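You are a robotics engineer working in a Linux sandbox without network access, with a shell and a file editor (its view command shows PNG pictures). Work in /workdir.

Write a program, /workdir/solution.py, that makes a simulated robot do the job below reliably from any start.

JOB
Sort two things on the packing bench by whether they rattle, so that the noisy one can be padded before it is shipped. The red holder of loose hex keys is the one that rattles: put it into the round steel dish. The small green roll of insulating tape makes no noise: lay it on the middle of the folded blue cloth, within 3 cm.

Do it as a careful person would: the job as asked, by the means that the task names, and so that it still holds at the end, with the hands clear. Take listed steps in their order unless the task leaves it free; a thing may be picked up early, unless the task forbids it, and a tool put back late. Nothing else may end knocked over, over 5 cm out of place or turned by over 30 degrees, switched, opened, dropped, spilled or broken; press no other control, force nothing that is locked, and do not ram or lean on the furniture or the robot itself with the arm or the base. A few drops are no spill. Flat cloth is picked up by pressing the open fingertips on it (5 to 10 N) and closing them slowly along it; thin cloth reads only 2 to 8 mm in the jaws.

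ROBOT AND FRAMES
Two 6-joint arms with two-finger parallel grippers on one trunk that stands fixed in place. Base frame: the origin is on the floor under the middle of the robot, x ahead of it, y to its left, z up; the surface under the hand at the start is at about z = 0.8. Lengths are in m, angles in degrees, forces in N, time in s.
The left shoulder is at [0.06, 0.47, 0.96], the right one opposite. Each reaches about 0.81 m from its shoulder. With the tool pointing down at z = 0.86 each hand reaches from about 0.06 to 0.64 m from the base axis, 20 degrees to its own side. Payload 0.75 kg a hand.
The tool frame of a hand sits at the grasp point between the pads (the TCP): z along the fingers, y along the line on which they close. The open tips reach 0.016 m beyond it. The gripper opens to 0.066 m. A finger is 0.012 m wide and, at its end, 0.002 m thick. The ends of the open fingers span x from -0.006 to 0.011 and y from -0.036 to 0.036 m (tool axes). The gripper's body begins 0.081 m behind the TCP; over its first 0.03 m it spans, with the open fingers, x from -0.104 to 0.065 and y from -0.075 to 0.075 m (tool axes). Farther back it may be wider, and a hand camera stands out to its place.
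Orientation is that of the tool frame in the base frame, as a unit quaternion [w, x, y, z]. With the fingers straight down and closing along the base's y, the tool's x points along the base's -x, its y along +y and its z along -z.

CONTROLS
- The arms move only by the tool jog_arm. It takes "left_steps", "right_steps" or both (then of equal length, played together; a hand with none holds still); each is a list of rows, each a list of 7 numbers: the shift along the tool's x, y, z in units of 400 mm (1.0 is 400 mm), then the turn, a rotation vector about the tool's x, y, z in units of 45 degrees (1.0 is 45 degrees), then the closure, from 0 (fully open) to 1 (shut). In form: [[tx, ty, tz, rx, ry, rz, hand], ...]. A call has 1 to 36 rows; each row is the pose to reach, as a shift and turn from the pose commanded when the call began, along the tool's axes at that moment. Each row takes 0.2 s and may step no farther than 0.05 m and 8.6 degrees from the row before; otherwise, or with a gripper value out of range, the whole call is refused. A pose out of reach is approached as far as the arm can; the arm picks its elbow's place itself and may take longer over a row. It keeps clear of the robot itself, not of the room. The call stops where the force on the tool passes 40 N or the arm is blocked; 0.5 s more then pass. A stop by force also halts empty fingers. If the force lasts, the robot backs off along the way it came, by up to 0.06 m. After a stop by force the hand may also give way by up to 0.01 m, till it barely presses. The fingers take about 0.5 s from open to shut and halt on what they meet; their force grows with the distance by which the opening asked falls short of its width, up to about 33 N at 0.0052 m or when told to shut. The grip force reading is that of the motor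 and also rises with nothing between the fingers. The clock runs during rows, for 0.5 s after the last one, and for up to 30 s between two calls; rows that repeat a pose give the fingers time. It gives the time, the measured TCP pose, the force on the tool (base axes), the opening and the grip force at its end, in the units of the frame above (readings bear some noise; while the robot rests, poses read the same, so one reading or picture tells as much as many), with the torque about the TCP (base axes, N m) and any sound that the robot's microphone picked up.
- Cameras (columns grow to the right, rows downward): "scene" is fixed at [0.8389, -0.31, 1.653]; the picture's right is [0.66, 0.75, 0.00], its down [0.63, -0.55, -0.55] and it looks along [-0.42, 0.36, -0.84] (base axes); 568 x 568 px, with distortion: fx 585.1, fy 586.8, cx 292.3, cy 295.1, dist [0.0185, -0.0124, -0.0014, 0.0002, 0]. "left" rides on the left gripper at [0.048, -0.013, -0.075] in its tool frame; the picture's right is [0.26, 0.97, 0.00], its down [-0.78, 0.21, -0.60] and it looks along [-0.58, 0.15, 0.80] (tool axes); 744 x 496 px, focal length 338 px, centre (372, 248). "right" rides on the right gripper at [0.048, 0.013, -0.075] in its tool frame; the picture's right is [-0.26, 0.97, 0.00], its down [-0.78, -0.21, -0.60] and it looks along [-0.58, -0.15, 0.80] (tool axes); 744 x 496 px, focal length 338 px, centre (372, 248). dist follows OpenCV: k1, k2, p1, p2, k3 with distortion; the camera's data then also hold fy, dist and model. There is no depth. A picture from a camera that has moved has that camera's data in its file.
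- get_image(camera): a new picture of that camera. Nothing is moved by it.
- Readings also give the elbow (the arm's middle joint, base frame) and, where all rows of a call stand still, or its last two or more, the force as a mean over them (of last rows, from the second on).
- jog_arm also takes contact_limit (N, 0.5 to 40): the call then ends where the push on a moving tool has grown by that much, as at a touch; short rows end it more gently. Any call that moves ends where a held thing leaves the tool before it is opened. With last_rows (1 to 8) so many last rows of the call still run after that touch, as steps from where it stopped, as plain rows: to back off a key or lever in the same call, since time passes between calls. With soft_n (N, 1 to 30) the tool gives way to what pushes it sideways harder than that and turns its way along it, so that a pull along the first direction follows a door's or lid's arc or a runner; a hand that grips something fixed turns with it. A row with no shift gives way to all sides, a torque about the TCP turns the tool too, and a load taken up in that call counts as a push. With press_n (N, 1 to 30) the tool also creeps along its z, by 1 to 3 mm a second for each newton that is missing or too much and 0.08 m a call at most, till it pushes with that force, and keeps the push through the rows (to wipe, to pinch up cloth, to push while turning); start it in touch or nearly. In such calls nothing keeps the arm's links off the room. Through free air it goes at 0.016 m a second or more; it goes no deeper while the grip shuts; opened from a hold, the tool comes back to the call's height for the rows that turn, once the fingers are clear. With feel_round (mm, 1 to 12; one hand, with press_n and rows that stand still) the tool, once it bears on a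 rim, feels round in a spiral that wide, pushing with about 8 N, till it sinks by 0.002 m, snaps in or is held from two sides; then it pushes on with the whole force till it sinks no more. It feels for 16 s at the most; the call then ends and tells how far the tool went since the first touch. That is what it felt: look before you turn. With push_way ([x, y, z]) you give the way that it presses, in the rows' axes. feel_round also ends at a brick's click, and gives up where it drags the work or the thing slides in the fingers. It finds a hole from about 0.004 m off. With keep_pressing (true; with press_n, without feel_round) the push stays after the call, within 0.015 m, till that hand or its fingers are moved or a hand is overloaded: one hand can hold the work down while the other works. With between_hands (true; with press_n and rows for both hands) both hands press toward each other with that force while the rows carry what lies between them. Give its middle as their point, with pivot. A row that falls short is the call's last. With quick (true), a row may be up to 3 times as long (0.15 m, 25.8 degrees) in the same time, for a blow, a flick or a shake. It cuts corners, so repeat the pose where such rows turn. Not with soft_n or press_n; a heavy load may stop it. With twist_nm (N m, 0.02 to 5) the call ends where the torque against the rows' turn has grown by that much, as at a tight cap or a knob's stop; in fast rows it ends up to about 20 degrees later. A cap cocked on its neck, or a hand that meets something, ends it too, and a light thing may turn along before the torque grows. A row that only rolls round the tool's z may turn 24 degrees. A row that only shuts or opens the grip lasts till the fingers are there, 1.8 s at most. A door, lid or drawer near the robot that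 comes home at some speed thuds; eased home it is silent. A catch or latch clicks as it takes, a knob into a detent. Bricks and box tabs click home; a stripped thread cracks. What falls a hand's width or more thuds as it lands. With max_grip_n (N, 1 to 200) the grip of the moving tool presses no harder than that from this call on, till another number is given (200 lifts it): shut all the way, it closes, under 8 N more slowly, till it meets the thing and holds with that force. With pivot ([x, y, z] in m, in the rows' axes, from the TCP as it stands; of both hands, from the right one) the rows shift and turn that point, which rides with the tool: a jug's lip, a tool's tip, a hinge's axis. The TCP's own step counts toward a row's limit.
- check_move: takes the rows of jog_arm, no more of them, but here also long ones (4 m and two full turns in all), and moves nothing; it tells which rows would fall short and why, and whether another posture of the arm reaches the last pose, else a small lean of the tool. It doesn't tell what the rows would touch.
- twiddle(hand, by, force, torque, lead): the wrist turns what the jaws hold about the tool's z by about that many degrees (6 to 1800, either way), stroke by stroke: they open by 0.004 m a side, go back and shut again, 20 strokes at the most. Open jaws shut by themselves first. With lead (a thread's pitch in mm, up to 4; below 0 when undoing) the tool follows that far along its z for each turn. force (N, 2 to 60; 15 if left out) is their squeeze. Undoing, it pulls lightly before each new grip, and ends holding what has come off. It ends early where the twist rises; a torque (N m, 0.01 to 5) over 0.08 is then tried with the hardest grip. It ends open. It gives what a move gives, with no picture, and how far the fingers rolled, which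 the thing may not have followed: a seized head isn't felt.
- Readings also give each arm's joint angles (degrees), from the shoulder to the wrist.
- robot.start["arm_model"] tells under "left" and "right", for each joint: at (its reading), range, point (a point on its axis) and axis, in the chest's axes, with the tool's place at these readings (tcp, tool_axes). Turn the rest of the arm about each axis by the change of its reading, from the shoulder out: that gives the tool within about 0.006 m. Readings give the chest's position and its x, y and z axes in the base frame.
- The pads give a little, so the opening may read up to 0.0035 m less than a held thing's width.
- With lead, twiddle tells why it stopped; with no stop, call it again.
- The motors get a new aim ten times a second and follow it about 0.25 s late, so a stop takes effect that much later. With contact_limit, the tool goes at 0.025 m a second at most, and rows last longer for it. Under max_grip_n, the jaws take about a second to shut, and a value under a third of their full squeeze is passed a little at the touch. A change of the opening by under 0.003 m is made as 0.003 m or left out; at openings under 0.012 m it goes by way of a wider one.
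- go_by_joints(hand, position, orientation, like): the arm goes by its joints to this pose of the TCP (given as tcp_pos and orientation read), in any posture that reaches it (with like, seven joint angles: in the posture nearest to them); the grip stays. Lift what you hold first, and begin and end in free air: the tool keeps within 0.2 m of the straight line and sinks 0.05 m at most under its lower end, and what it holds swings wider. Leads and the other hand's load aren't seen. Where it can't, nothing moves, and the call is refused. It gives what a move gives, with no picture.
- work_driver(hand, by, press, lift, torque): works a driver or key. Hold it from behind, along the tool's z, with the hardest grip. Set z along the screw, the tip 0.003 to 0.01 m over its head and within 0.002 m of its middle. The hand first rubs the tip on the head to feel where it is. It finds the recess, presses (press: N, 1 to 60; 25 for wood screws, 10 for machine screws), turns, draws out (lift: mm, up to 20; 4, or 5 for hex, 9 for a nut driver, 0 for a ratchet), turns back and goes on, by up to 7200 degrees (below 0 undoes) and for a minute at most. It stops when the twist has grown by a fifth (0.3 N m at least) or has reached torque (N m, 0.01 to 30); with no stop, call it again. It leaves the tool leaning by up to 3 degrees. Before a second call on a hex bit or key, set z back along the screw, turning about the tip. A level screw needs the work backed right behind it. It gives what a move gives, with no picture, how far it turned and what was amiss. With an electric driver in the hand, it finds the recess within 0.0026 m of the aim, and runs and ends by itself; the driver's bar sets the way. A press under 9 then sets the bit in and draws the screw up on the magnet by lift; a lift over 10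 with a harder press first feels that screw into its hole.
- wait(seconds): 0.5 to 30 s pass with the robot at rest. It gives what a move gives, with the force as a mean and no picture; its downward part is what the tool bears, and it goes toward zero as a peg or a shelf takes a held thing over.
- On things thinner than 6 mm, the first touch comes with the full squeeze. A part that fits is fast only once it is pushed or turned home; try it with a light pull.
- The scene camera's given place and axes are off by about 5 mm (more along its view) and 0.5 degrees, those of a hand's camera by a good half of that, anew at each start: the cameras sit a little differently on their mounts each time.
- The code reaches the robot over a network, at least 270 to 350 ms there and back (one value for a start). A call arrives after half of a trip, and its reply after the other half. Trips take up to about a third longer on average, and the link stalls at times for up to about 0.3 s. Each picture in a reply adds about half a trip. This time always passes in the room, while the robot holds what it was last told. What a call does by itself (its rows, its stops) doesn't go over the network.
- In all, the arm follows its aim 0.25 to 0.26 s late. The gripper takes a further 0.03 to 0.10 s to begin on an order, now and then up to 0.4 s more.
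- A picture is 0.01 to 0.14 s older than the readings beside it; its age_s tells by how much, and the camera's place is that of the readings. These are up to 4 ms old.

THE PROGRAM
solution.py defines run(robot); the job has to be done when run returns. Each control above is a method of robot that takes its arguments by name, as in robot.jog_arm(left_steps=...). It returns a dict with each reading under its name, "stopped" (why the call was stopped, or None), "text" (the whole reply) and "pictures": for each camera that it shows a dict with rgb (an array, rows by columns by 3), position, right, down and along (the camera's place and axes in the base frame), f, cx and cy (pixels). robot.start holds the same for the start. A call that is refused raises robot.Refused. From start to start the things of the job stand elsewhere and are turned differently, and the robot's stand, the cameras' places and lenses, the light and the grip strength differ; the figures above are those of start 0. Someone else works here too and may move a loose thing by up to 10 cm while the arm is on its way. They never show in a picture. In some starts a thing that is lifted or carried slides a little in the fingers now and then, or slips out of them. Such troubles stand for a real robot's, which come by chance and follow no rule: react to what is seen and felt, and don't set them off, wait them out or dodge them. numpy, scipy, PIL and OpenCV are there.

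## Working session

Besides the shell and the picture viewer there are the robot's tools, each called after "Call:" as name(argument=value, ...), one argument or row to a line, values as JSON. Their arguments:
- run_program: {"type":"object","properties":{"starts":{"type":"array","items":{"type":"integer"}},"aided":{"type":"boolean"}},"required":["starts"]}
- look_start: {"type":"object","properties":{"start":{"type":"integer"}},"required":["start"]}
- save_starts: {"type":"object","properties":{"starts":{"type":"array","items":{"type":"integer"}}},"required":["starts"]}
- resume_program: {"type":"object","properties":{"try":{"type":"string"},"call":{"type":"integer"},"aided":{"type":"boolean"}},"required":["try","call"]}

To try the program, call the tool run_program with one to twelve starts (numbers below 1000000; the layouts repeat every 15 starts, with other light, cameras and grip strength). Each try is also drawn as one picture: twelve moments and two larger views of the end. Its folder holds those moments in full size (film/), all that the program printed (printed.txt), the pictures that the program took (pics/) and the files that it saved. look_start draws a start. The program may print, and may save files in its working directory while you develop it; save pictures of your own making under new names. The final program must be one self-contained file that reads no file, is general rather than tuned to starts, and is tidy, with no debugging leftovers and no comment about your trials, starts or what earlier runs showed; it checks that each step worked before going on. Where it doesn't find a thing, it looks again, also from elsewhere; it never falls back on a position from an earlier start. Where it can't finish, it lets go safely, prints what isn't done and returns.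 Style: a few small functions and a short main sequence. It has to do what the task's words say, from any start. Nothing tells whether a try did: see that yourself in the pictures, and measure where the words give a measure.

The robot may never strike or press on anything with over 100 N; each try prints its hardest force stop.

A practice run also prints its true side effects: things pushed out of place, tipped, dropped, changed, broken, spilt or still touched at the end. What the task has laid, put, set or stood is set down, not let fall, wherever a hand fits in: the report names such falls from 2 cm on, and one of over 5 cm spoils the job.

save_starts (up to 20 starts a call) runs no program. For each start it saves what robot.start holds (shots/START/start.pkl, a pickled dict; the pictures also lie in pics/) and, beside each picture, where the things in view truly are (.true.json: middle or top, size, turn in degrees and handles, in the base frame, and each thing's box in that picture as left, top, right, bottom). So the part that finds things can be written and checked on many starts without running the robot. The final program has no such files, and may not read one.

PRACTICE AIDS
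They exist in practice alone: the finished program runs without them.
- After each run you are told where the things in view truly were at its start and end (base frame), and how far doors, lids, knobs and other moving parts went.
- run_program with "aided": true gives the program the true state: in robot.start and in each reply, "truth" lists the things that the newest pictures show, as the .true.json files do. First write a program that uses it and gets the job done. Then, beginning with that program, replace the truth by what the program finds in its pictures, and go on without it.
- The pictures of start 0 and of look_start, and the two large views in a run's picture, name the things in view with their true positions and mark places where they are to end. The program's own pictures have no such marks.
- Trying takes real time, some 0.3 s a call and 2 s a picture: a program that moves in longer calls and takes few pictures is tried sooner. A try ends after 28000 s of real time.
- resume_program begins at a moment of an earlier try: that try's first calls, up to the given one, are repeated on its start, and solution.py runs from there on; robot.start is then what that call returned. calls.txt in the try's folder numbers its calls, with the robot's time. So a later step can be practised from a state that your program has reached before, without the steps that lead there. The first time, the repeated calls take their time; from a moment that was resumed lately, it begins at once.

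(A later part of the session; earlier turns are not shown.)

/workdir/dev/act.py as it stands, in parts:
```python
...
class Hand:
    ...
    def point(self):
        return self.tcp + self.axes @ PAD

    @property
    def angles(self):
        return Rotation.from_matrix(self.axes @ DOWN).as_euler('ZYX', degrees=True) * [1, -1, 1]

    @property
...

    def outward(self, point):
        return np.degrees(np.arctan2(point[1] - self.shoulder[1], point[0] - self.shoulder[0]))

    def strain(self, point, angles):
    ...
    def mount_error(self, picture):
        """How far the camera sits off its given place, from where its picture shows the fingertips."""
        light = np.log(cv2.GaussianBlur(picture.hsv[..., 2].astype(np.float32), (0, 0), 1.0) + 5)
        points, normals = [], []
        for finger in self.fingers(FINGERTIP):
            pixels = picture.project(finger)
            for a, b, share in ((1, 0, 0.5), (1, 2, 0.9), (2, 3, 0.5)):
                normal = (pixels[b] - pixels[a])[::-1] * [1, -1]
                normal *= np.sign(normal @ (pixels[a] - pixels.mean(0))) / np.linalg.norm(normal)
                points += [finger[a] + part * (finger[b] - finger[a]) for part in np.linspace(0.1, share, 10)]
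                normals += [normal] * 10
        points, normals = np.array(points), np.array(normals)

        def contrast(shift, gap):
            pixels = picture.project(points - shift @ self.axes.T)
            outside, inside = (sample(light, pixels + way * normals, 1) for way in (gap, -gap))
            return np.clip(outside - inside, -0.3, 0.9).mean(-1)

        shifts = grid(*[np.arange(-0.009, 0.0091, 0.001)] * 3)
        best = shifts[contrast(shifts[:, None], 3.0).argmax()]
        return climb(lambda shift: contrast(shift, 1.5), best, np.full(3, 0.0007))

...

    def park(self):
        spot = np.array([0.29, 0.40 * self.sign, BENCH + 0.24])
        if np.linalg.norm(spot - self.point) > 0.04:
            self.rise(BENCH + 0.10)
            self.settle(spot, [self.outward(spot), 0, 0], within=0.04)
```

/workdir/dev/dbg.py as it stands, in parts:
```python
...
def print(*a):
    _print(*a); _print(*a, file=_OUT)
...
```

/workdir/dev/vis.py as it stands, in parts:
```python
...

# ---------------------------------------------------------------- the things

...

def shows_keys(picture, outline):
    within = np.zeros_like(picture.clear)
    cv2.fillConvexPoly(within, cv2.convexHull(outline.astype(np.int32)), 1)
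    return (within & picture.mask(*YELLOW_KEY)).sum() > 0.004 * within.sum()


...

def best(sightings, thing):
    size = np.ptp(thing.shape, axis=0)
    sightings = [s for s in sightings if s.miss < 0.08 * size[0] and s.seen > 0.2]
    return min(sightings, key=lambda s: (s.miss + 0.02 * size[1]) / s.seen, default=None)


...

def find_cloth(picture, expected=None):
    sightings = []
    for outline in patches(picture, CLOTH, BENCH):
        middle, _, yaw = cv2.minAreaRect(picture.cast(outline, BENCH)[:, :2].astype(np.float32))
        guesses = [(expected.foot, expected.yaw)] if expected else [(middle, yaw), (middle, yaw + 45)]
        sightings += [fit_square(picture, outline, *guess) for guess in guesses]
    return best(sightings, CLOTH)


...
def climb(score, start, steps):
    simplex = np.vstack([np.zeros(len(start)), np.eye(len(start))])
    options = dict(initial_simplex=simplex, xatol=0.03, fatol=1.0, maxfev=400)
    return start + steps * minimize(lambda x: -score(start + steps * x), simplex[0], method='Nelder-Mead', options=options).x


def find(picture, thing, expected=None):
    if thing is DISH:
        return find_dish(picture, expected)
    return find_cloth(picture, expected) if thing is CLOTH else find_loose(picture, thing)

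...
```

```bash
cd /workdir && sed -n 1,175p runs/025_start205/trace.txt | cut -c1-220
```

```text
4 l d199 at [ 292  399 1039] err [ 2 -1 -1] [-17   0   0] q [115   0  87   0] F [11 -5  4] w66.1 
9 r d279 at [ 292 -400 1040] err [2 0 0] [17  0  1] q [114   1  87   0] F [12  5  4] w66.1 
  pic 0 scene call 3 hex [0.312, 0.187, 0.814]120.0 stee[0.737, 0.216, 0.821]-174.0 insu[0.529, 0.013, 0.809]-169.0 fold[0.485, -0.174, 0.81]76.0
     find ('steel dish', ([738, 210, 800], 0, [0.0, 0.0], [-0.0, -0.0], 0.0, 0.99, ''), [1.71, 0.99, 1.73, 0.86, 0.74, 0.21, 0.84, -0.0, -0.0])
     find_thing ([301, 176, 800], -60, [0.0, 0.0], [-0.0, -0.0], 0.9, 0.73, '')
     is_placed False
     survey False
   jaws [0.06] 0.0592 0.1 [ 290.  400. 1038.] 
     choose_grip [-59.79786752  33.          -6.        ]
19 l d199 at [267 262 906] err [2 1 7] [-61  34  -5] q [147  43  31 -64] F [1 0 8] w59.2 
  pic 1 left call 6 hex [0.312, 0.187, 0.814]120.0 stee[0.737, 0.216, 0.821]-174.0 insu[0.529, 0.013, 0.809]-169.0 fold[0.485, -0.174, 0.81]76.0
     find_thing ([313, 182, 802], 121, [0.0, 0.0], [-3.3, -1.2], 0.4, 1.0, '')
23 l d46 at [287 235 875] err [-5  2 -5] [-58  32  -6] q [143  49  25 -67] F [-8  8  2] w59.2 
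25 l d15 at [294 225 867] err [0 1 0] [-58  32  -7] q [141  52  23 -69] F [-7  8  4] w59.2 
26 l d6 at [295 220 861] err [ 0 -1 -1] [-58  32  -7] q [140  54  22 -71] F [-7  8  4] w59.2 
28 l d5 at [297 219 859] err [1 0 2] [-58  32  -7] q [140  55  22 -72] F [-8  8  3] w59.2 
30 l d4 at [298 216 855] err [ 1 -1  0] [-58  32  -7] q [140  57  21 -74] F [-6  7  4] w59.2 
  pic 2 left call 12 hex [0.312, 0.187, 0.814]120.0 stee[0.737, 0.216, 0.821]-174.0 insu[0.529, 0.013, 0.809]-169.0 fold[0.485, -0.174, 0.81]76.0
     find_thing ([308, 186, 799], 121, [0.0, 0.0], [-2.4, -0.7], 0.3, 0.54, '')
33 l d32 at [289 233 874] err [ 3 -2 -4] [-59  33  -6] q [142  51  25 -70] F [ 9 -9 -6] w59.2 
35 l d10 at [291 229 872] err [2 1 7] [-59  33  -6] q [142  54  23 -73] F [2 1 6] w59.2 
37 l d8 at [290 227 864] err [ 0 -1  0] [-59  34  -6] q [143  59  22 -78] F [3 2 6] w59.2 
38 l d5 at [290 225 860] err [-1  1  0] [-59  34  -6] q [143  61  21 -80] F [1 1 6] w59.2 
40 l d5 at [289 223 853] err [-2  1 -3] [-59  33  -6] q [143  64  20 -82] F [-4  5  4] w59.2 
  pic 3 left call 18 hex [0.312, 0.187, 0.814]120.0 stee[0.737, 0.216, 0.821]-174.0 insu[0.529, 0.013, 0.809]-169.0 fold[0.485, -0.174, 0.81]76.0
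     find_thing ([310, 183, 800], 121, [0.0, 0.0], [-2.9, -1.4], 0.3, 1.0, '')
     line_up ([310, 183, 800], 121, [0.0, 0.0], [-2.9, -1.4], 0.3, 1.0, '')
43 l d19 at [296 213 840] err [-1  2 -2] [-59  33  -6] q [141  69  19 -87] F [-7  8  5] w59.2 
45 l d13 at [298 205 831] err [0 0 0] [-59  33  -6] q [140  74  18 -91] F [-8  7  5] w59.2 
47 l d6 at [300 201 826] err [0 0 0] [-59  33  -6] q [139  77  17 -94] F [-6  8  5] w59.2 
49 l d4 at [301 199 822] err [0 0 0] [-59  33  -6] q [139  79  17 -96] F [-7  8  5] w59.2 
50 l d5 at [302 197 818] err [0 0 0] [-59  33  -6] q [139  82  17 -99] F [-6  7  5] w59.2 
   jaws [0] 0.036 32.5 [303. 196. 819.] 
56 l d77 at [299 198 883] err [ -4   2 -13] [-59  31  -6] q [135  41  25 -56] F [ -1   0 -13] w36.0 
58 l d13 at [300 198 896] err [0 0 0] [-59  32  -6] q [134  37  27 -51] F [ -1   0 -13] w36.0 
     pick True
60 l d11 at [299 198 907] err [-1  1  0] [-59  31  -6] q [133  34  29 -48] F [  0   0 -12] w36.0 
   TEXT ['stopped in row 10 (left hand): the held thing left the tool; the commanded pose is now the measured one']
63 l d354 at [482 225 922] err [-166  -28   15] [-38  40  -4] q [113  33  22 -41] F [4 0 0] w0.0 stopped in row 10 (left hand): the held thing left the tool; the commanded pose is now the measured one
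     put_back None
     deliver False
68 l d285 at [ 289  398 1036] err [-1 -2 -4] [-17   0  -1] q [115   0  87   0] F [ 2 -2 -6] w0.0 
  pic 4 scene call 30 hex [0.449, 0.213, 0.814]87.0 stee[0.737, 0.216, 0.821]-174.0 insu[0.529, 0.013, 0.809]-169.0 fold[0.485, -0.174, 0.81]76.0
     find ('steel dish', ([738, 210, 800], 0, [0.0, 0.0], [0.0, -0.0], 0.0, 0.99, ''), [1.71, 0.99, 1.72, 0.86, 0.74, 0.21, 0.84, 0.0, -0.0])
     find_thing ([441, 203, 800], 87, [0.0, 0.0], [-0.0, 0.0], 0.4, 1.0, '')
     is_placed False
     survey False
   jaws [0.06] 0.0598 0.0 [ 289.  399. 1038.] 
     choose_grip [-92.62100954  39.           0.        ]
77 l d237 at [447 303 895] err [1 0 6] [-93  39   1] q [ 108   46   61 -112] F [-13   0   0] w59.8 
  pic 5 left call 33 hex [0.449, 0.213, 0.814]87.0 stee[0.737, 0.216, 0.821]-174.0 insu[0.529, 0.013, 0.809]-169.0 fold[0.485, -0.174, 0.81]76.0
     find_thing ([448, 208, 797], 88, [0.0, 0.0], [-5.4, -2.5], 0.3, 1.0, '')
81 l d39 at [451 273 873] err [1 2 0] [-92  39   0] q [ 106   48   57 -111] F [-10   3   2] w59.8 
82 l d14 at [451 263 865] err [1 0 2] [-93  39   0] q [ 106   49   56 -112] F [-5  2  5] w59.8 
84 l d8 at [452 260 860] err [3 0 2] [-93  39   1] q [ 106   50   54 -112] F [5 1 6] w59.8 
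86 l d6 at [449 256 855] err [ 0 -1  0] [-93  39   1] q [ 107   50   54 -113] F [4 0 5] w59.8 
88 l d5 at [449 255 852] err [0 1 0] [-93  39   1] q [ 107   51   53 -114] F [2 1 5] w59.8 
90 l d5 at [448 251 846] err [-1  0 -2] [-93  39   1] q [ 107   51   52 -114] F [-1  2  5] w59.8 
  pic 6 left call 40 hex [0.506, 0.142, 0.814]87.0 stee[0.737, 0.216, 0.821]-174.0 insu[0.529, 0.013, 0.809]-169.0 fold[0.485, -0.174, 0.81]76.0
     find_thing ([503, 141, 799], 89, [0.0, 0.0], [-4.8, -1.4], 0.6, 0.79, '')
93 l d54 at [444 252 883] err [ -4   1 -17] [-91  39  -2] q [ 105   47   58 -106] F [-2  1 -9] w59.8 
95 l d17 at [443 252 900] err [-1  0  0] [-91  39  -2] q [ 105   46   60 -104] F [-2  0 -8] w59.8 
     choose_grip [-91.38001193  39.           0.        ]
98 l d64 at [507 239 903] err [ 2 -2 15] [-93  39   2] q [  90   44   61 -100] F [-16   4   0] w59.8 
100 l d16 at [507 240 889] err [ 2 -1  2] [-92  39   1] q [  89   45   61 -101] F [-4  0  4] w59.8 
  pic 7 left call 45 hex [0.506, 0.142, 0.814]87.0 stee[0.737, 0.216, 0.821]-174.0 insu[0.529, 0.013, 0.809]-169.0 fold[0.485, -0.174, 0.81]76.0
     find_thing ([504, 136, 799], 88, [0.0, 0.0], [-5.3, -0.8], 0.4, 0.9, '')
104 l d42 at [506 202 873] err [ 0  2 -2] [-92  39   0] q [ 87  46  58 -98] F [-16   5   1] w59.8 
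106 l d14 at [505 192 864] err [0 1 0] [-92  39  -1] q [ 86  46  58 -98] F [-15   7   2] w59.8 
107 l d8 at [505 186 858] err [-1  0  0] [-92  39  -1] q [ 86  46  57 -98] F [-13   4   3] w59.8 
109 l d5 at [505 183 854] err [0 0 0] [-92  39  -1] q [ 86  46  56 -98] F [-13   6   4] w59.8 
111 l d5 at [506 180 850] err [ 0  0 -1] [-92  39  -1] q [ 86  47  56 -98] F [-14   7   3] w59.8 
  pic 8 left call 51 hex [0.506, 0.142, 0.814]87.0 stee[0.737, 0.216, 0.821]-174.0 insu[0.529, 0.013, 0.809]-169.0 fold[0.485, -0.174, 0.81]76.0
     find_thing ([502, 138, 795], 88, [0.0, 0.0], [-4.1, -0.7], 0.4, 0.77, '')
     line_up ([502, 138, 795], 88, [0.0, 0.0], [-4.1, -0.7], 0.4, 0.77, '')
113 l d14 at [506 174 841] err [ 3 -1  4] [-92  39   0] q [ 85  48  54 -99] F [-2  3  4] w59.8 
115 l d14 at [504 168 831] err [1 0 1] [-92  39   0] q [  86   48   53 -100] F [1 1 5] w59.8 
117 l d9 at [503 163 822] err [ 0  0 -1] [-92  39   0] q [  86   49   52 -100] F [ 2 -1  5] w59.8 
119 l d6 at [500 159 815] err [-2  1 -2] [-92  39  -1] q [  86   49   51 -100] F [-9  4  5] w59.8 
121 l d7 at [501 154 810] err [-1  1 -2] [-92  39  -1] q [  85   49   51 -100] F [-15   7   4] w59.8 
   jaws [0] 0.0353 32.9 [503. 153. 810.] 
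   TEXT ['stopped in row 11 (left hand): the held thing left the tool; the commanded pose is now the measured one']
126 l d86 at [500 154 876] err [ -3   1 -20] [-90  38  -3] q [ 82  44  58 -90] F [ 4 -2  0] w0.0 stopped in row 11 (left hand): the held thing left the tool; the commanded pose is now the measured one
128 l d20 at [496 155 880] err [ -4   2 -16] [-89  38  -5] q [ 81  43  60 -88] F [-2  0 -9] w0.0 
130 l d16 at [497 155 896] err [1 0 0] [-89  38  -5] q [ 80  42  62 -86] F [-1  1 -9] w0.0 
   jaws [0.06] 0.0598 0.1 [497. 155. 898.] 
     pick False
138 l d351 at [ 288  398 1046] err [-2 -2  6] [-17   2   0] q [115   0  87   0] F [ 8 -3  0] w59.8 
  pic 9 scene call 63 hex [0.507, 0.154, 0.814]81.0 stee[0.737, 0.216, 0.821]-174.0 insu[0.529, 0.013, 0.809]-169.0 fold[0.485, -0.174, 0.81]76.0
     find ('steel dish', ([738, 210, 800], 0, [0.0, 0.0], [-0.0, -0.0], 0.0, 0.99, ''), [1.7, 0.99, 1.71, 0.86, 0.74, 0.21, 0.84, -0.0, -0.0])
     find_thing ([501, 144, 800], 81, [0.0, 0.0], [-0.0, 0.0], 0.6, 1.0, '')
     is_placed False
     survey False
   jaws [0.06] 0.0598 0.1 [ 288.  399. 1047.] 
     choose_grip [-98.95906373  39.           0.        ]
147 l d318 at [516 246 891] err [-1  3  2] [-98  39   0] q [  82   42   69 -104] F [-18   2   0] w59.8 
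  pic 10 left call 66 hex [0.507, 0.154, 0.814]81.0 stee[0.737, 0.216, 0.821]-174.0 insu[0.529, 0.013, 0.809]-169.0 fold[0.485, -0.174, 0.81]76.0
     find_thing ([505, 149, 796], 82, [0.0, 0.0], [-5.2, -1.0], 0.4, 0.96, '')
150 l d39 at [515 214 874] err [0 2 1] [-99  39   0] q [  81   44   65 -103] F [-10   3   4] w59.8 
152 l d14 at [514 204 866] err [ 1 -1  2] [-99  39   1] q [  81   44   64 -103] F [-5  2  4] w59.8 
154 l d8 at [515 201 859] err [2 0 1] [-99  39   1] q [  81   44   63 -103] F [3 1 4] w59.8 
155 l d6 at [512 197 855] err [0 0 1] [-99  39   1] q [  82   45   62 -104] F [4 0 6] w59.8 
157 l d5 at [512 195 851] err [0 0 0] [-99  39   1] q [  82   45   61 -104] F [2 1 6] w59.8 
159 l d5 at [510 193 847] err [-1  1 -1] [-99  39   0] q [  82   45   61 -104] F [-2  2  4] w59.8 
  pic 11 left call 73 hex [0.507, 0.154, 0.814]81.0 stee[0.737, 0.216, 0.821]-174.0 insu[0.529, 0.013, 0.809]-169.0 fold[0.485, -0.174, 0.81]76.0
     find_thing ([504, 151, 794], 82, [0.0, 0.0], [-4.0, -0.8], 0.4, 0.9, '')
     line_up ([504, 151, 794], 82, [0.0, 0.0], [-4.0, -0.8], 0.4, 0.9, '')
162 l d14 at [510 185 834] err [2 0 0] [-99  39   1] q [  82   46   59 -105] F [3 0 6] w59.8 
164 l d13 at [508 178 825] err [0 0 0] [-99  39   1] q [  82   47   58 -105] F [0 2 5] w59.8 
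165 l d8 at [506 173 818] err [-1  0  0] [-99  39   1] q [  82   47   57 -105] F [-3  2  6] w59.8 
167 l d5 at [504 171 812] err [-3  1 -2] [-98  39   0] q [  82   47   57 -105] F [-14   6   4] w59.8 
169 l d6 at [507 165 809] err [ 1 -1 -1] [-99  39   0] q [  80   47   57 -105] F [-15   8   5] w59.8 
   jaws [0] 0.0353 33.1 [507. 165. 809.] 
174 l d87 at [503 167 871] err [ -5   2 -25] [-97  38  -3] q [ 78  43  64 -96] F [ -1  -1 -10] w35.3 
   TEXT ['stopped in row 6 (left hand): the held thing left the tool; the commanded pose is now the measured one']
176 l d25 at [504 166 901] err [ 1 -1  5] [-97  39  -2] q [ 76  42  67 -93] F [4 0 0] w0.0 stopped in row 6 (left hand): the held thing left the tool; the commanded pose is now the measured one
   jaws [0.06] 0.0598 0.1 [504. 166. 901.] 
     pick False
184 l d346 at [ 289  399 1038] err [-1 -1 -2] [-17   0   0] q [115   0  87  -1] F [ 5 -3 -4] w59.8 
  pic 12 scene call 84 hex [0.545, 0.162, 0.814]97.0 stee[0.737, 0.216, 0.821]-174.0 insu[0.529, 0.013, 0.809]-169.0 fold[0.485, -0.174, 0.81]76.0
     find ('steel dish', ([738, 210, 800], 0, [0.0, 0.0], [0.0, -0.0], 0.0, 0.99, ''), [1.69, 0.99, 1.7, 0.83, 0.74, 0.21, 0.84, 0.0, -0.0])
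     find_thing ([539, 151, 800], 97, [0.0, 0.0], [-0.0, 0.0], 0.5, 1.0, '')
     is_placed False
     survey False
   jaws [0.06] 0.0598 0.1 [ 289.  400. 1039.] 
     choose_grip [-82.81528204  39.           0.        ]
194 l d318 at [527 252 895] err [0 2 6] [-83  39   1] q [ 90  45  56 -95] F [-16   3   1] w59.8 
  pic 13 left call 87 hex [0.545, 0.162, 0.814]97.0 stee[0.737, 0.216, 0.821]-174.0 insu[0.529, 0.013, 0.809]-169.0 fold[0.485, -0.174, 0.81]76.0
     find_thing ([547, 155, 798], 98, [0.0, 0.0], [-5.0, -4.0], 0.4, 1.0, '')
198 l d41 at [540 220 875] err [1 2 0] [-83  39   0] q [ 85  45  55 -92] F [-16   6   2] w59.8 
200 l d14 at [539 210 864] err [0 0 0] [-83  39   0] q [ 84  46  53 -92] F [-15   5   3] w59.8 
201 l d8 at [541 206 858] err [0 1 0] [-82  39   0] q [ 84  46  52 -92] F [-11   4   3] w59.8 
203 l d6 at [541 202 854] err [0 0 0] [-83  39   0] q [ 84  46  52 -92] F [-12   5   3] w59.8 
205 l d5 at [541 199 850] err [-1  0  0] [-83  39   0] q [ 83  46  52 -92] F [-14   5   4] w59.8 
  pic 14 left call 93 hex [0.545, 0.162, 0.814]97.0 stee[0.737, 0.216, 0.821]-174.0 insu[0.529, 0.013, 0.809]-169.0 fold[0.485, -0.174, 0.81]76.0
     find_thing ([541, 159, 797], 97, [0.0, 0.0], [-4.6, -2.4], 0.5, 0.44, '')
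208 l d33 at [534 218 857] err [  1  -4 -16] [-81  39  -1] q [ 86  46  53 -94] F [17 -6 -7] w59.8 
210 l d16 at [533 223 871] err [ 0  1 -1] [-83  39   0] q [ 87  46  54 -94] F [18 -6 -5] w59.8 
212 l d14 at [533 216 872] err [-2  3 10] [-84  39   1] q [ 87  46  54 -94] F [-4  3  0] w59.8 
214 l d10 at [535 213 869] err [1 0 7] [-84  39   1] q [ 86  47  53 -95] F [-14   6   4] w59.8 
216 l d9 at [538 211 862] err [ 3 -1  2] [-84  39   2] q [ 86  48  52 -96] F [-2  2  5] w59.8 
218 l d7 at [536 209 858] err [2 0 2] [-85  40   2] q [ 87  48  51 -96] F [4 0 5] w59.8 
220 l d5 at [535 207 854] err [0 0 0] [-85  40   2] q [ 87  48  50 -97] F [2 0 5] w59.8 
221 l d5 at [534 205 848] err [-2  1 -2] [-84  39   2] q [ 87  49  50 -97] F [-5  2  4] w59.8 
  pic 15 left call 102 hex [0.545, 0.162, 0.814]97.0 stee[0.737, 0.216, 0.821]-174.0 insu[0.529, 0.013, 0.809]-169.0 fold[0.485, -0.174, 0.81]76.0
     find_thing ([542, 157, 795], 97, [0.0, 0.0], [-4.4, -2.6], 0.5, 0.67, '')
     line_up ([542, 157, 795], 97, [0.0, 0.0], [-4.4, -2.6], 0.5, 0.67, '')
224 l d18 at [534 193 834] err [-3  1 -2] [-84  39   2] q [ 86  49  48 -97] F [-15   6   4] w59.8 
226 l d14 at [540 183 824] err [ 1  0 -1] [-85  39   2] q [ 84  49  48 -96] F [-15   6   5] w59.8 
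228 l d7 at [540 178 819] err [ 0 -1  0] [-84  39   2] q [ 83  49  47 -96] F [-16   7   3] w59.8 
230 l d5 at [540 175 816] err [0 0 0] [-84  39   2] q [ 83  50  47 -96] F [-15   7   4] w59.8 
232 l d5 at [541 171 812] err [ 0 -1  0] [-84  39   2] q [ 82  50  47 -96] F [-14   7   3] w59.8 
   jaws [0] 0.0357 33.1 [542. 170. 812.] 
237 l d84 at [538 173 870] err [ -4   3 -26] [-83  38  -1] q [ 79  43  54 -86] F [ -1   1 -11] w35.3 
   TEXT ['stopped in row 7 (left hand): the held thing left the tool; the commanded pose is now the measured one']
239 l d26 at [539 172 901] err [ 1 -1  5] [-83  38  -1] q [ 78  41  57 -82] F [-3  0 -1] w0.0 stopped in row 7 (left hand): the held thing left the tool; the commanded pose is now the measured one
   jaws [0.06] 0.0598 0.0 [539. 172. 901.] 
     pick False
247 l d365 at [ 292  398 1040] err [ 2 -2  0] [-17   1   0] q [114   0  87   0] F [11 -4  3] w59.8 
  pic 16 scene call 113 hex [0.538, 0.165, 0.814]85.0 stee[0.737, 0.216, 0.821]-174.0 insu[0.529, 0.013, 0.809]-169.0 fold[0.485, -0.174, 0.81]76.0
     find ('steel dish', ([738, 209, 800], 0, [0.0, 0.0], [-0.0, 0.0], 0.0, 0.99, ''), [1.71, 0.99, 1.73, 0.88, 0.74, 0.21, 0.84, -0.0, 0.0])
     find_thing ([531, 154, 800], 85, [0.0, 0.0], [-0.0, 0.0], 0.5, 1.0, '')
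     is_placed False
     survey False
   jaws [0.06] 0.0598 0.1 [ 291.  398. 1040.] 
     choose_grip [-94.77543946  39.           0.        ]
256 l d325 at [537 257 891] err [-3  4  2] [-94  39   0] q [  79   42   68 -101] F [-18   2   0] w59.8 
  pic 17 left call 116 hex [0.538, 0.165, 0.814]85.0 stee[0.737, 0.216, 0.821]-174.0 insu[0.529, 0.013, 0.809]-169.0 fold[0.485, -0.174, 0.81]76.0
     find_thing ([538, 160, 796], 86, [0.0, 0.0], [-4.8, -2.2], 0.3, 1.0, '')
260 l d39 at [544 225 874] err [1 1 1] [-94  39   0] q [ 76  43  66 -99] F [-4  2  3] w59.8 
262 l d14 at [543 216 864] err [1 0 1] [-94  39   0] q [ 76  44  64 -99] F [-8  3  2] w59.8 
264 l d8 at [542 211 858] err [1 0 1] [-94  39   0] q [ 76  44  63 -99] F [-4  3  4] w59.8 
266 l d5 at [542 208 853] err [ 1 -1 -1] [-94  39   0] q [  76   44   63 -100] F [-3  2  5] w59.8 
267 l d5 at [542 205 850] err [1 0 1] [-94  39   0] q [  76   44   62 -100] F [4 0 5] w59.8 
269 l d4 at [541 204 847] err [0 0 0] [-94  39   0] q [  76   44   62 -100] F [ 4 -1  5] w59.8 
```

```bash
cd /workdir && sed -n 1,30p runs/025_start117/trace.txt | cut -c1-220; echo; sed -n 1,24p runs/025_start202/trace.txt | cut -c1-220
```

```text
4 l d230 at [ 291  400 1039] err [ 1  0 -1] [-17   0   0] q [114   0  87   0] F [12 -6  8] w65.9 
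9 r d302 at [ 290 -400 1039] err [ 0  0 -1] [17 -1  1] q [114   1  88   0] F [10  4  5] w65.9 
  pic 0 scene call 3 hex [0.371, 0.115, 0.814]-61.0 stee[0.685, 0.298, 0.821]41.0 insu[0.403, -0.026, 0.809]159.0 fold[0.575, -0.1, 0.81]-14.0
     find ('steel dish', ([686, 298, 800], 0, [0.0, 0.0], [-0.0, 0.0], 0.0, 1.0, ''), [1.15, 1.0, 1.15, 0.75, 0.69, 0.3, 0.84, -0.0, 0.0])
     find_thing ([373, 113, 800], 121, [0.0, 0.0], [-0.0, -0.0], 0.6, 1.0, '')
     is_placed False
     survey False
   jaws [0.06] 0.059 0.1 [ 290.  400. 1038.] 
     choose_grip [-59.31357799  24.           0.        ]
18 l d259 at [332 185 910] err [-1  5  2] [-60  24   1] q [122  10  35 -22] F [-9 10  0] w59.0 
  pic 1 left call 6 hex [0.371, 0.115, 0.814]-61.0 stee[0.685, 0.298, 0.821]41.0 insu[0.403, -0.026, 0.809]159.0 fold[0.575, -0.1, 0.81]-14.0
     find_thing ([371, 110, 801], 117, [0.0, 0.0], [-2.7, -0.9], 0.4, 1.0, '')
22 l d54 at [352 146 878] err [ 0 -1  1] [-63  24   0] q [115  14  32 -29] F [-9 12  1] w59.0 
24 l d11 at [354 142 868] err [1 0 0] [-63  24   0] q [115  15  30 -30] F [-10  11   2] w59.0 
26 l d7 at [355 140 862] err [1 0 1] [-63  24   0] q [115  15  29 -30] F [-7  8  4] w59.0 
28 l d4 at [356 138 858] err [ 0 -1  0] [-63  24   0] q [115  16  29 -30] F [-6  8  4] w59.0 
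29 l d4 at [356 137 854] err [0 0 0] [-63  24   0] q [114  16  28 -30] F [-7  8  3] w59.0 
31 l d2 at [357 137 852] err [0 0 0] [-63  24   0] q [114  16  28 -31] F [-7  8  4] w59.0 
  pic 2 left call 13 hex [0.424, 0.173, 0.814]-53.0 stee[0.685, 0.298, 0.821]41.0 insu[0.403, -0.026, 0.809]159.0 fold[0.575, -0.1, 0.81]-14.0
     find_thing None
     line_up None
34 l d48 at [355 138 885] err [ -2   1 -15] [-63  23  -1] q [112  13  36 -27] F [ -2   2 -10] w59.0 
36 l d15 at [355 139 900] err [0 1 0] [-63  23  -1] q [110  12  38 -26] F [-1  2 -9] w59.0 
41 l d303 at [ 288  399 1040] err [-2 -1  0] [-17   1  -1] q [115   1  87  -1] F [ 0 -1 -9] w59.0 
  pic 3 scene call 17 hex [0.424, 0.173, 0.814]-53.0 stee[0.685, 0.298, 0.821]41.0 insu[0.403, -0.026, 0.809]159.0 fold[0.575, -0.1, 0.81]-14.0
     find ('steel dish', ([686, 299, 800], 0, [0.0, 0.0], [-0.0, 0.0], 0.0, 1.0, ''), [1.14, 1.0, 1.14, 0.72, 0.69, 0.3, 0.84, -0.0, 0.0])
     find_thing ([426, 172, 800], 128, [0.0, 0.0], [0.0, 0.0], 0.8, 1.0, '')
     is_placed False
     survey False
   jaws [0.06] 0.059 0.0 [ 289.  399. 1041.] 

5 l d292 at [ 291  400 1037] err [ 1  0 -3] [-17   0  -1] q [115   1  87  -1] F [12 -5  7] w66.0 
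9 r d232 at [ 292 -400 1040] err [2 0 0] [17  0  0] q [114   0  87   0] F [11  5  7] w66.0 
  pic 0 scene call 3 hex [0.278, 0.157, 0.814]-57.0 stee[0.607, 0.11, 0.821]33.0 insu[0.297, -0.021, 0.809]90.0 fold[0.467, -0.335, 0.81]-140.0
     find ('steel dish', ([606, 114, 800], 0, [0.0, 0.0], [-0.0, 0.0], 0.0, 1.0, ''), [2.04, 1.0, 2.04, 0.97, 0.61, 0.11, 0.84, -0.0, 0.0])
     find_thing None
     is_placed False
18 l d298 at [ 493  190 1004] err [-2  3  4] [-33  20   0] q [77  0 65  0] F [-16  10  -4] w66.0 
  pic 1 left call 5 hex [0.278, 0.157, 0.814]-57.0 stee[0.607, 0.11, 0.821]33.0 insu[0.297, -0.021, 0.809]90.0 fold[0.467, -0.335, 0.81]-140.0
     look_at [606. 114. 800.]
     find ('steel dish', ([605, 113, 804], 0, [0.0, 0.0], [0.6, -1.3], 0.0, 0.89, ''), [1.71, 0.89, 1.93, 0.81, 0.61, 0.11, 0.85, 0.58, -1.34])
     find_thing None
     is_placed False
24 l d262 at [241 240 996] err [ 4 -4 -3] [-52  20   1] q [127  -1  57   1] F [ 10 -11   2] w66.0 
  pic 2 left call 7 hex [0.278, 0.157, 0.814]-57.0 stee[0.607, 0.11, 0.821]33.0 insu[0.297, -0.021, 0.809]90.0 fold[0.467, -0.335, 0.81]-140.0
     look_at [319. 139. 960.]
     find_thing ([279, 151, 799], 126, [0.0, 0.0], [-0.9, -1.8], 0.4, 0.75, '')
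     survey False
   jaws [0.06] 0.0592 0.0 [239. 241. 995.] 
     choose_grip [-53.63788308  21.           0.        ]
30 l d90 at [236 209 918] err [1 0 7] [-54  22   0] q [136  -2  37   4] F [ 2 -1  8] w59.2 
  pic 3 left call 10 hex [0.278, 0.157, 0.814]-57.0 stee[0.607, 0.11, 0.821]33.0 insu[0.297, -0.021, 0.809]90.0 fold[0.467, -0.335, 0.81]-140.0
     find_thing ([286, 160, 800], 127, [0.0, 0.0], [0.4, -3.9], 0.3, 1.0, '')
35 l d53 at [260 195 872] err [-3  4 -4] [-54  20   0] q [134  -1  29   1] F [-8  9  3] w59.2 
37 l d13 at [265 187 864] err [0 0 0] [-54  20   0] q [132  -1  28   1] F [-8 10  2] w59.2 
```

View /workdir/runs/025_start205/film.png

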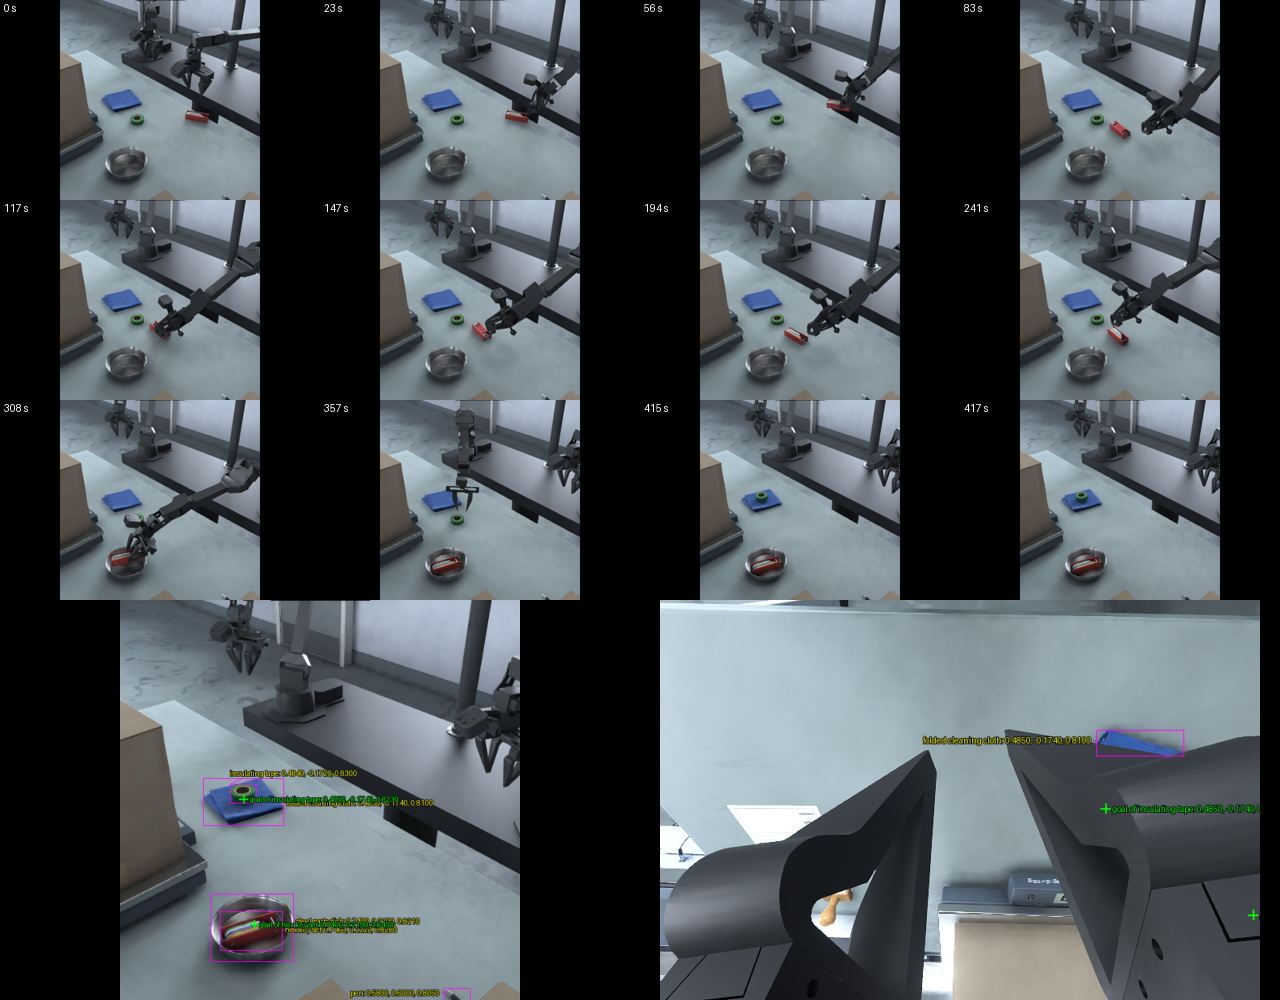

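```bash
cd /workdir && for f in runs/0*_start*/printed.txt; do l=$(grep -h "pics" $f | tail -1); n=$(echo "$l" | grep -o SLIP | wc -l); if [ $n -gt 0 ]; then echo "$(dirname $f | cut -c6-) $n: $(echo $l | cut -c1-200)"; fi; done; echo; grep -l "pics" runs/0*_start*/printed.txt | wc -l
```

```text
010_start21 1: S grip15 lined picked SLIP PUTBACK S grip15 lined NOPICK S grip18 lined NOPICK S grip18 lined picked down S+ S grip21 lined picked down S+ S+ S+ | pics 30 calls 152 t 313.7
010_start22 1: S grip21 lined SLIP NOPICK S grip21 lined picked down S+ S grip0 lined picked down S+ S+ S+ | pics 18 calls 103 t 207.9
010_start26 1: S grip33 lined SLIP NOPICK S grip36 lined picked down S+ S grip30 lined picked down S+ S+ S+ | pics 19 calls 103 t 209.4
011_start19 2: S grip39 lined SLIP NOPICK S grip39 grip39 lined picked DROP109 PUTBACK S grip39 lined SLIP NOPICK S grip39 lined picked down S+ S grip21 lined picked DROP110 PUTBACK S grip21 lined picked down S+ S+ 
013_start27 1: S grip24 lined picked SLIP DROP94 . S grip27 lined DRAW S grip27 lined picked down . S+ S+ | pics 13 calls 107 t 220.8
014_start15 1: S grip6 grip6 lined picked SLIP DROP47 . S grip6 lined picked down . S+ S+ | pics 14 calls 80 t 164.4
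014_start20 3: S grip21 grip21 lined picked DROP64 . S grip24 lined SLIP NOPICK S grip24 lined SLIP NOPICK S grip24 lined SLIP NOPICK S grip24 lined picked down . S+ S+ | pics 29 calls 180 t 364.2
015_start20 2: S grip21 lined picked DROP79 UNDELIVERED S grip24 grip24 grip24 lined SLIP NOPICK S grip21 lined SLIP NOPICK S grip21 lined picked down . S+ S grip24 lined picked DROP84 UNDELIVERED S grip0 lined pick
015_start30 1: S grip6 LOST S grip6 lined picked DROP66 UNDELIVERED S grip6 lined picked SLIP UNDELIVERED S+ grip6 grip6 lean NOPICK S+ S grip15 lined picked DROP2 UNDELIVERED S+ grip15 lined picked down . S+ S+ S+ 
015_start34 1: S grip39 grip39 lined SLIP NOPICK S grip39 lined picked DROP61 UNDELIVERED S+ grip45 gripNone LOST S+ S grip24 lined picked DROP65 UNDELIVERED S grip24 lined picked down . S+ S+ S+ | pics 23 calls 124
016_start40 1: S grip33 grip39 lined SLIP NOPICK S grip39 lined picked down . S+ S grip36 lined picked down . S+ S+ S+ | pics 40 calls 168 t 385.4
017_start72 1: S grip24 grip24 lined picked SLIP UNDELIVERED S grip24 side picked down . S+ S grip27 lined picked down . S+ S+ S+ | pics 24 calls 125 t 237.4
025_start201 1: S grip24 lined SLIP NOPICK S grip24 lined picked down . S+ S grip24 lined picked down . S+ S+ S+ | pics 19 calls 106 t 215.6
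025_start202 1: L L S grip21 grip24 lined SLIP NOPICK S grip21 side picked down . S+ S grip0 lined picked down . S+ S+ S+ | pics 23 calls 117 t 241.4
025_start205 4: S grip33 lined picked SLIP UNDELIVERED S grip39 grip39 lined SLIP NOPICK S grip39 lined SLIP NOPICK S grip39 lined SLIP NOPICK S grip39 lined picked down . S+ S grip33 lined picked down . S+ S+ S+ | p

102
```

```bash
cd /workdir && python - <<'E'
import glob,re,collections
tot=collections.Counter(); sl=collections.Counter(); rows=[]
for f in sorted(glob.glob('runs/0*_start*/trace.txt')):
    run=f.split('/')[1]
    L=open(f).read().split('\n'); 
    for k,l in enumerate(L):
        m=re.match(r'   jaws \[0\] (0\.0[23]\d*) ([\d.]+)',l)
        if not m or float(m[1])<0.022: continue
        p=[x for x in L[:k] if re.match(r'\d+ l d',x)]
        if not p: continue
        a=re.search(r'err \[.*?\] \[(.*?)\]',p[-1])[1].split(); tilt=int(a[1])
        rest=[]
        for x in L[k+1:]:
            if x.startswith('   jaws'): break
            rest.append(x)
        s=[x for x in rest if 'left the tool' in x and not 'TEXT' in x]
        b=min(tilt//10,3)
        tot[b]+=1; sl[b]+=bool(s)
        if s or b==3: rows.append((run,tilt,a[2],m[1],m[2],s[0][:60] if s else ''))
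print(tot,sl)
for r in rows: print(*r)
E
```

```text
Counter({0: 56, 3: 54, 2: 48, 1: 24}) Counter({3: 16, 2: 10, 0: 4, 1: 2})
007_start10 39 -12 0.0368 31.8 
008_start10 35 -6 0.036 32.7 
008_start10 32 -6 0.036 32.1 
008_start11 33 0 0.0355 33.4 39 l d152 at [507 236 916] err [-74  -8  20] [-43  34   0] q
008_start11 23 0 0.0355 33.0 70 l d78 at [456 254 881] err [ -2   1 -15] [-19  22   1] q 
008_start13 39 -6 0.0356 32.3 36 l d77 at [487 203 879] err [ -3   2 -17] [-43  37  -7] q 
008_start13 42 0 0.0356 32.2 
008_start4 39 -1 0.0355 33.1 
009_start19 38 -1 0.0356 33.1 
009_start2 18 0 0.0354 33.1 47 l d145 at [472 230 915] err [-46 -24  18] [-34  19  -1] q
009_start25 39 -6 0.0362 29.0 65 l d78 at [331 114 882] err [ -3   2 -14] [-59  37  -6] q 
009_start25 38 -7 0.0364 29.2 110 l d78 at [326 121 871] err [ -1   2 -25] [-63  37  -7] q
009_start25 39 -7 0.0362 29.3 
010_start21 15 0 0.0356 30.6 59 l d90 at [543 139 918] err [-4  6  7] [-35  16   0] q [59
010_start22 20 0 0.0356 33.5 46 l d79 at [274 175 885] err [ -2   3 -11] [-54  19   0] q 
010_start26 33 0 0.0355 33.1 48 l d16 at [428 232 899] err [1 0 3] [-64  31  -1] q [115  
010_start26 36 -1 0.0355 32.8 
011_start19 39 0 0.0356 33.2 49 l d80 at [443 170 875] err [ -3   2 -21] [-89  38  -3] q 
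011_start19 39 0 0.0356 32.8 
011_start19 39 0 0.0356 33.3 179 l d31 at [602 212 899] err [1 0 3] [17 37  2] q [ 68 -38
011_start19 39 -1 0.0354 32.4 
012_start17 36 -7 0.0369 20.4 
012_start17 35 -6 0.0369 21.3 
012_start17 38 -6 0.0365 20.4 
012_start17 38 -7 0.0369 21.5 
012_start17 38 -7 0.0369 21.0 
012_start19 39 0 0.0356 33.4 128 l d80 at [440 171 874] err [ -4   2 -22] [-89  38  -2] q
012_start19 39 0 0.0356 33.0 
012_start19 39 -1 0.0356 32.8 589 l d81 at [446 174 864] err [ -4   1 -32] [-90  38  -3] q
012_start19 39 0 0.0356 32.6 
012_start19 39 0 0.0356 32.9 
012_start25 35 -7 0.0362 28.6 128 l d78 at [300 196 887] err [-1  1 -9] [-58  35  -7] q [1
012_start25 38 -7 0.0362 28.5 
012_start25 2 0 0.0356 28.8 363 l d81 at [274 204 875] err [ -4   5 -21] [-70   0   0] q
012_start25 1 0 0.0355 28.6 514 l d82 at [267 212 876] err [ -2   4 -20] [-64   0   0] q
012_start25 30 -6 0.0364 29.2 
012_start25 33 -6 0.036 29.0 
012_start25 32 -6 0.0362 28.4 
013_start16 30 0 0.0355 33.7 
014_start15 7 0 0.0355 32.8 74 l d201 at [411 230 912] err [-100  -41   15] [-43   8   0
014_start16 31 0 0.0276 32.7 
014_start20 24 0 0.036 24.3 132 l d74 at [520 259 877] err [ -2   1 -19] [-38  22  -1] q
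014_start20 26 1 0.0356 24.4 196 l d75 at [506 262 874] err [ -4   2 -22] [-37  24   0] q
014_start20 26 0 0.0356 24.2 259 l d74 at [506 263 875] err [ -2   1 -21] [-39  24   0] q
014_start28 39 -6 0.036 21.8 
014_start28 41 0 0.0357 21.6 
015_start20 24 -1 0.0372 23.4 144 l d25 at [481 201 900] err [1 0 4] [ 9 24  1] q [ 91 -23
015_start20 20 1 0.0356 24.4 186 l d79 at [452 321 879] err [ -3   1 -17] [-1 19  1] q [1
015_start30 6 0 0.0357 22.3 132 l d89 at [554 218 916] err [ 2 -2  2] [-27   6   0] q [5
015_start31 38 -2 0.0378 26.1 
015_start34 39 -1 0.0356 32.5 65 l d79 at [495 166 871] err [ -4   1 -25] [-89  38  -3] q 
015_start34 39 0 0.0356 33.0 
015_start40 38 -6 0.0357 32.0 
016_start40 39 -7 0.036 32.9 83 l d78 at [361 185 874] err [ -4   2 -22] [-59  38  -7] q 
016_start40 39 1 0.0357 33.3 
016_start43 35 0 0.0357 30.2 
017_start64 39 0 0.0355 27.0 
017_start70 35 -7 0.036 31.7 
017_start71 33 0 0.0355 26.0 
017_start72 23 0 0.0356 31.7 73 l d254 at [539 256 908] err [-39 -76  10] [-31  24  -1] q
017_start73 39 -6 0.0361 32.9 
024_start61 33 -5 0.0361 27.6 
024_start70 36 -6 0.0357 31.1 
025_start201 24 0 0.0355 30.2 46 l d76 at [387 149 865] err [ -2   5 -31] [30 24  3] q [ 9
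025_start202 25 0 0.0357 29.5 78 l d17 at [331 151 896] err [ 1 -2  0] [-53  23   0] q [11
025_start205 33 -6 0.036 32.5 63 l d354 at [482 225 922] err [-166  -28   15] [-38  40  -4
025_start205 39 -1 0.0353 32.9 126 l d86 at [500 154 876] err [ -3   1 -20] [-90  38  -3] q
025_start205 39 0 0.0353 33.1 176 l d25 at [504 166 901] err [ 1 -1  5] [-97  39  -2] q [ 
025_start205 39 2 0.0357 33.1 239 l d26 at [539 172 901] err [ 1 -1  5] [-83  38  -1] q [ 
025_start205 39 0 0.0353 32.9 
```

```bash
cd /workdir && cat > dev/final.sh <<'E'
#!/bin/sh
cd /workdir
python - <<'P'
vis = open('dev/vis.py').read()
vis = ''.join(l for l in vis.splitlines(True) if 'DBG' not in l).rstrip() + '\n'
open('solution.py', 'w').write(vis + open('dev/act.py').read().rstrip() + '\n' + open('dev/job.py').read().rstrip() + '\n')
P
python -m py_compile solution.py; rm -rf __pycache__
E
sh dev/final.sh; wc solution.py; grep -n -i "dbg\|truth\|open(\|pickle\|print" solution.py; python -m pyflakes solution.py 2>&1 | head; awk 'length>120' solution.py; sed -n 275,305p solution.py
```

```text
  778  4722 37421 solution.py
778:        print(f'Not done: the {job.thing.name} is not seen in its place, the {job.goal.name}.')
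python3.13: No module named pyflakes
    return start + steps * minimize(lambda x: -score(start + steps * x), simplex[0], method='Nelder-Mead', options=options).x
    x = np.r_[middles[scores.argmax()], 0, 0]
    start, doubt = x, np.array([0.02, 0.02, picture.height_doubt, picture.lean_doubt, picture.lean_doubt])
    for gap in (0.006, 0.003):
        x = climb(lambda x: likeness(x[:3], gap, x[3:])[0].mean() - 0.015 * np.sum(((x - start) / doubt) ** 2),
                  x, np.minimum(doubt / 2, [gap, gap, gap, 2, 2]))
    score, shown = likeness(x[:3], 0.003, x[3:])
    least, clearness = (0.3, 1.5) if expected else (0.75, 2.2 - score.mean())
    if score.mean() < least or score.sum() < clearness * shown.sum():
        return None
    return Sighting(DISH.shape, x[:3] - height * UP, 0.0, LEVEL, x[3:], 0.0, shown.mean())


def climb(score, start, steps):
    simplex = np.vstack([np.zeros(len(start)), np.eye(len(start))])
    options = dict(initial_simplex=simplex, xatol=0.03, fatol=1.0, maxfev=400)
    return start + steps * minimize(lambda x: -score(start + steps * x), simplex[0], method='Nelder-Mead', options=options).x


def find(picture, thing, expected=None):
    if thing is DISH:
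        return find_dish(picture, expected)
    return find_cloth(picture, expected) if thing is CLOTH else find_loose(picture, thing)


# ---------------------------------------------------------------- the hands

PAD = np.array([0.003, 0.0, 0.006])     # middle of the fingertips' pads, in tool axes
WRIST = 0.206                           # from the pads back to the wrist
HEEL = np.array([0.065, 0.0, -0.087])   # from the pads to the corner of the gripper that dips when it tilts
ARM = 0.606                             # upper arm and forearm together; they are about equally long
OPEN = 0.066
```

```bash
cd /workdir && python - <<'E'
s=open('dev/vis.py').read()
old=s[s.index('def climb(score'):s.index('def find(picture')]
s=s.replace(old,'')
new='''def climb(score, start, steps):
    """The arguments near `start` with the highest score."""
    simplex = np.vstack([np.zeros(len(start)), np.eye(len(start))])
    options = dict(initial_simplex=simplex, xatol=0.03, fatol=1.0, maxfev=400)
    top = minimize(lambda x: -score(start + steps * x), simplex[0], method='Nelder-Mead', options=options)
    return start + steps * top.x


'''
s=s.replace('# ---------------------------------------------------------------- the things', new+'# ---------------------------------------------------------------- the things')
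def rep(a,b):
    global s
    assert s.count(a)==1,a
    s=s.replace(a,b)
rep('''def shows_keys(picture, outline):
''','''def shows_keys(picture, outline):
    """Whether a yellow key lies within the outline, which tells the holder from other red things."""
''')
rep('''def best(sightings, thing):
''','''def best(sightings, thing):
    """The sighting that fits best, or None if none fits."""
''')
rep('''def find_cloth(picture, expected=None):
''','''def find_cloth(picture, expected=None):
    """The cloth. What the picture doesn't show of it is taken to lie as `expected`."""
''')
rep('''    least, clearness = (0.3, 1.5) if expected else (0.75, 2.2 - score.mean())
''','''    least, clearness = (0.3, 1.5) if expected else (0.75, 2.2 - score.mean())   # the less shows, the clearer
''')
open('dev/vis.py','w').write(s)
s=open('dev/act.py').read()
rep('''        best = shifts[contrast(shifts[:, None], 3.0).argmax()]
        return climb(lambda shift: contrast(shift, 1.5), best, np.full(3, 0.0007))''','''        rough = shifts[contrast(shifts[:, None], 3.0).argmax()]
        return climb(lambda shift: contrast(shift, 1.5), rough, np.full(3, 0.0007))''')
rep('''    def angles(self):
''','''    def angles(self):
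        """Heading, tilt and roll, as `attitude` takes them."""
''')
rep('''    def outward(self, point):
''','''    def outward(self, point):
        """The heading from the shoulder to a point."""
''')
rep('''    def park(self):
''','''    def park(self):
        """Go up and aside, clear of the things."""
''')
open('dev/act.py','w').write(s)
E
sh dev/final.sh; awk 'length>120' solution.py; cp solution.py dev/final_v1.py; md5sum solution.py
```

```text
a695f43e84707da7bbbef9a6b33b0b45  solution.py
```

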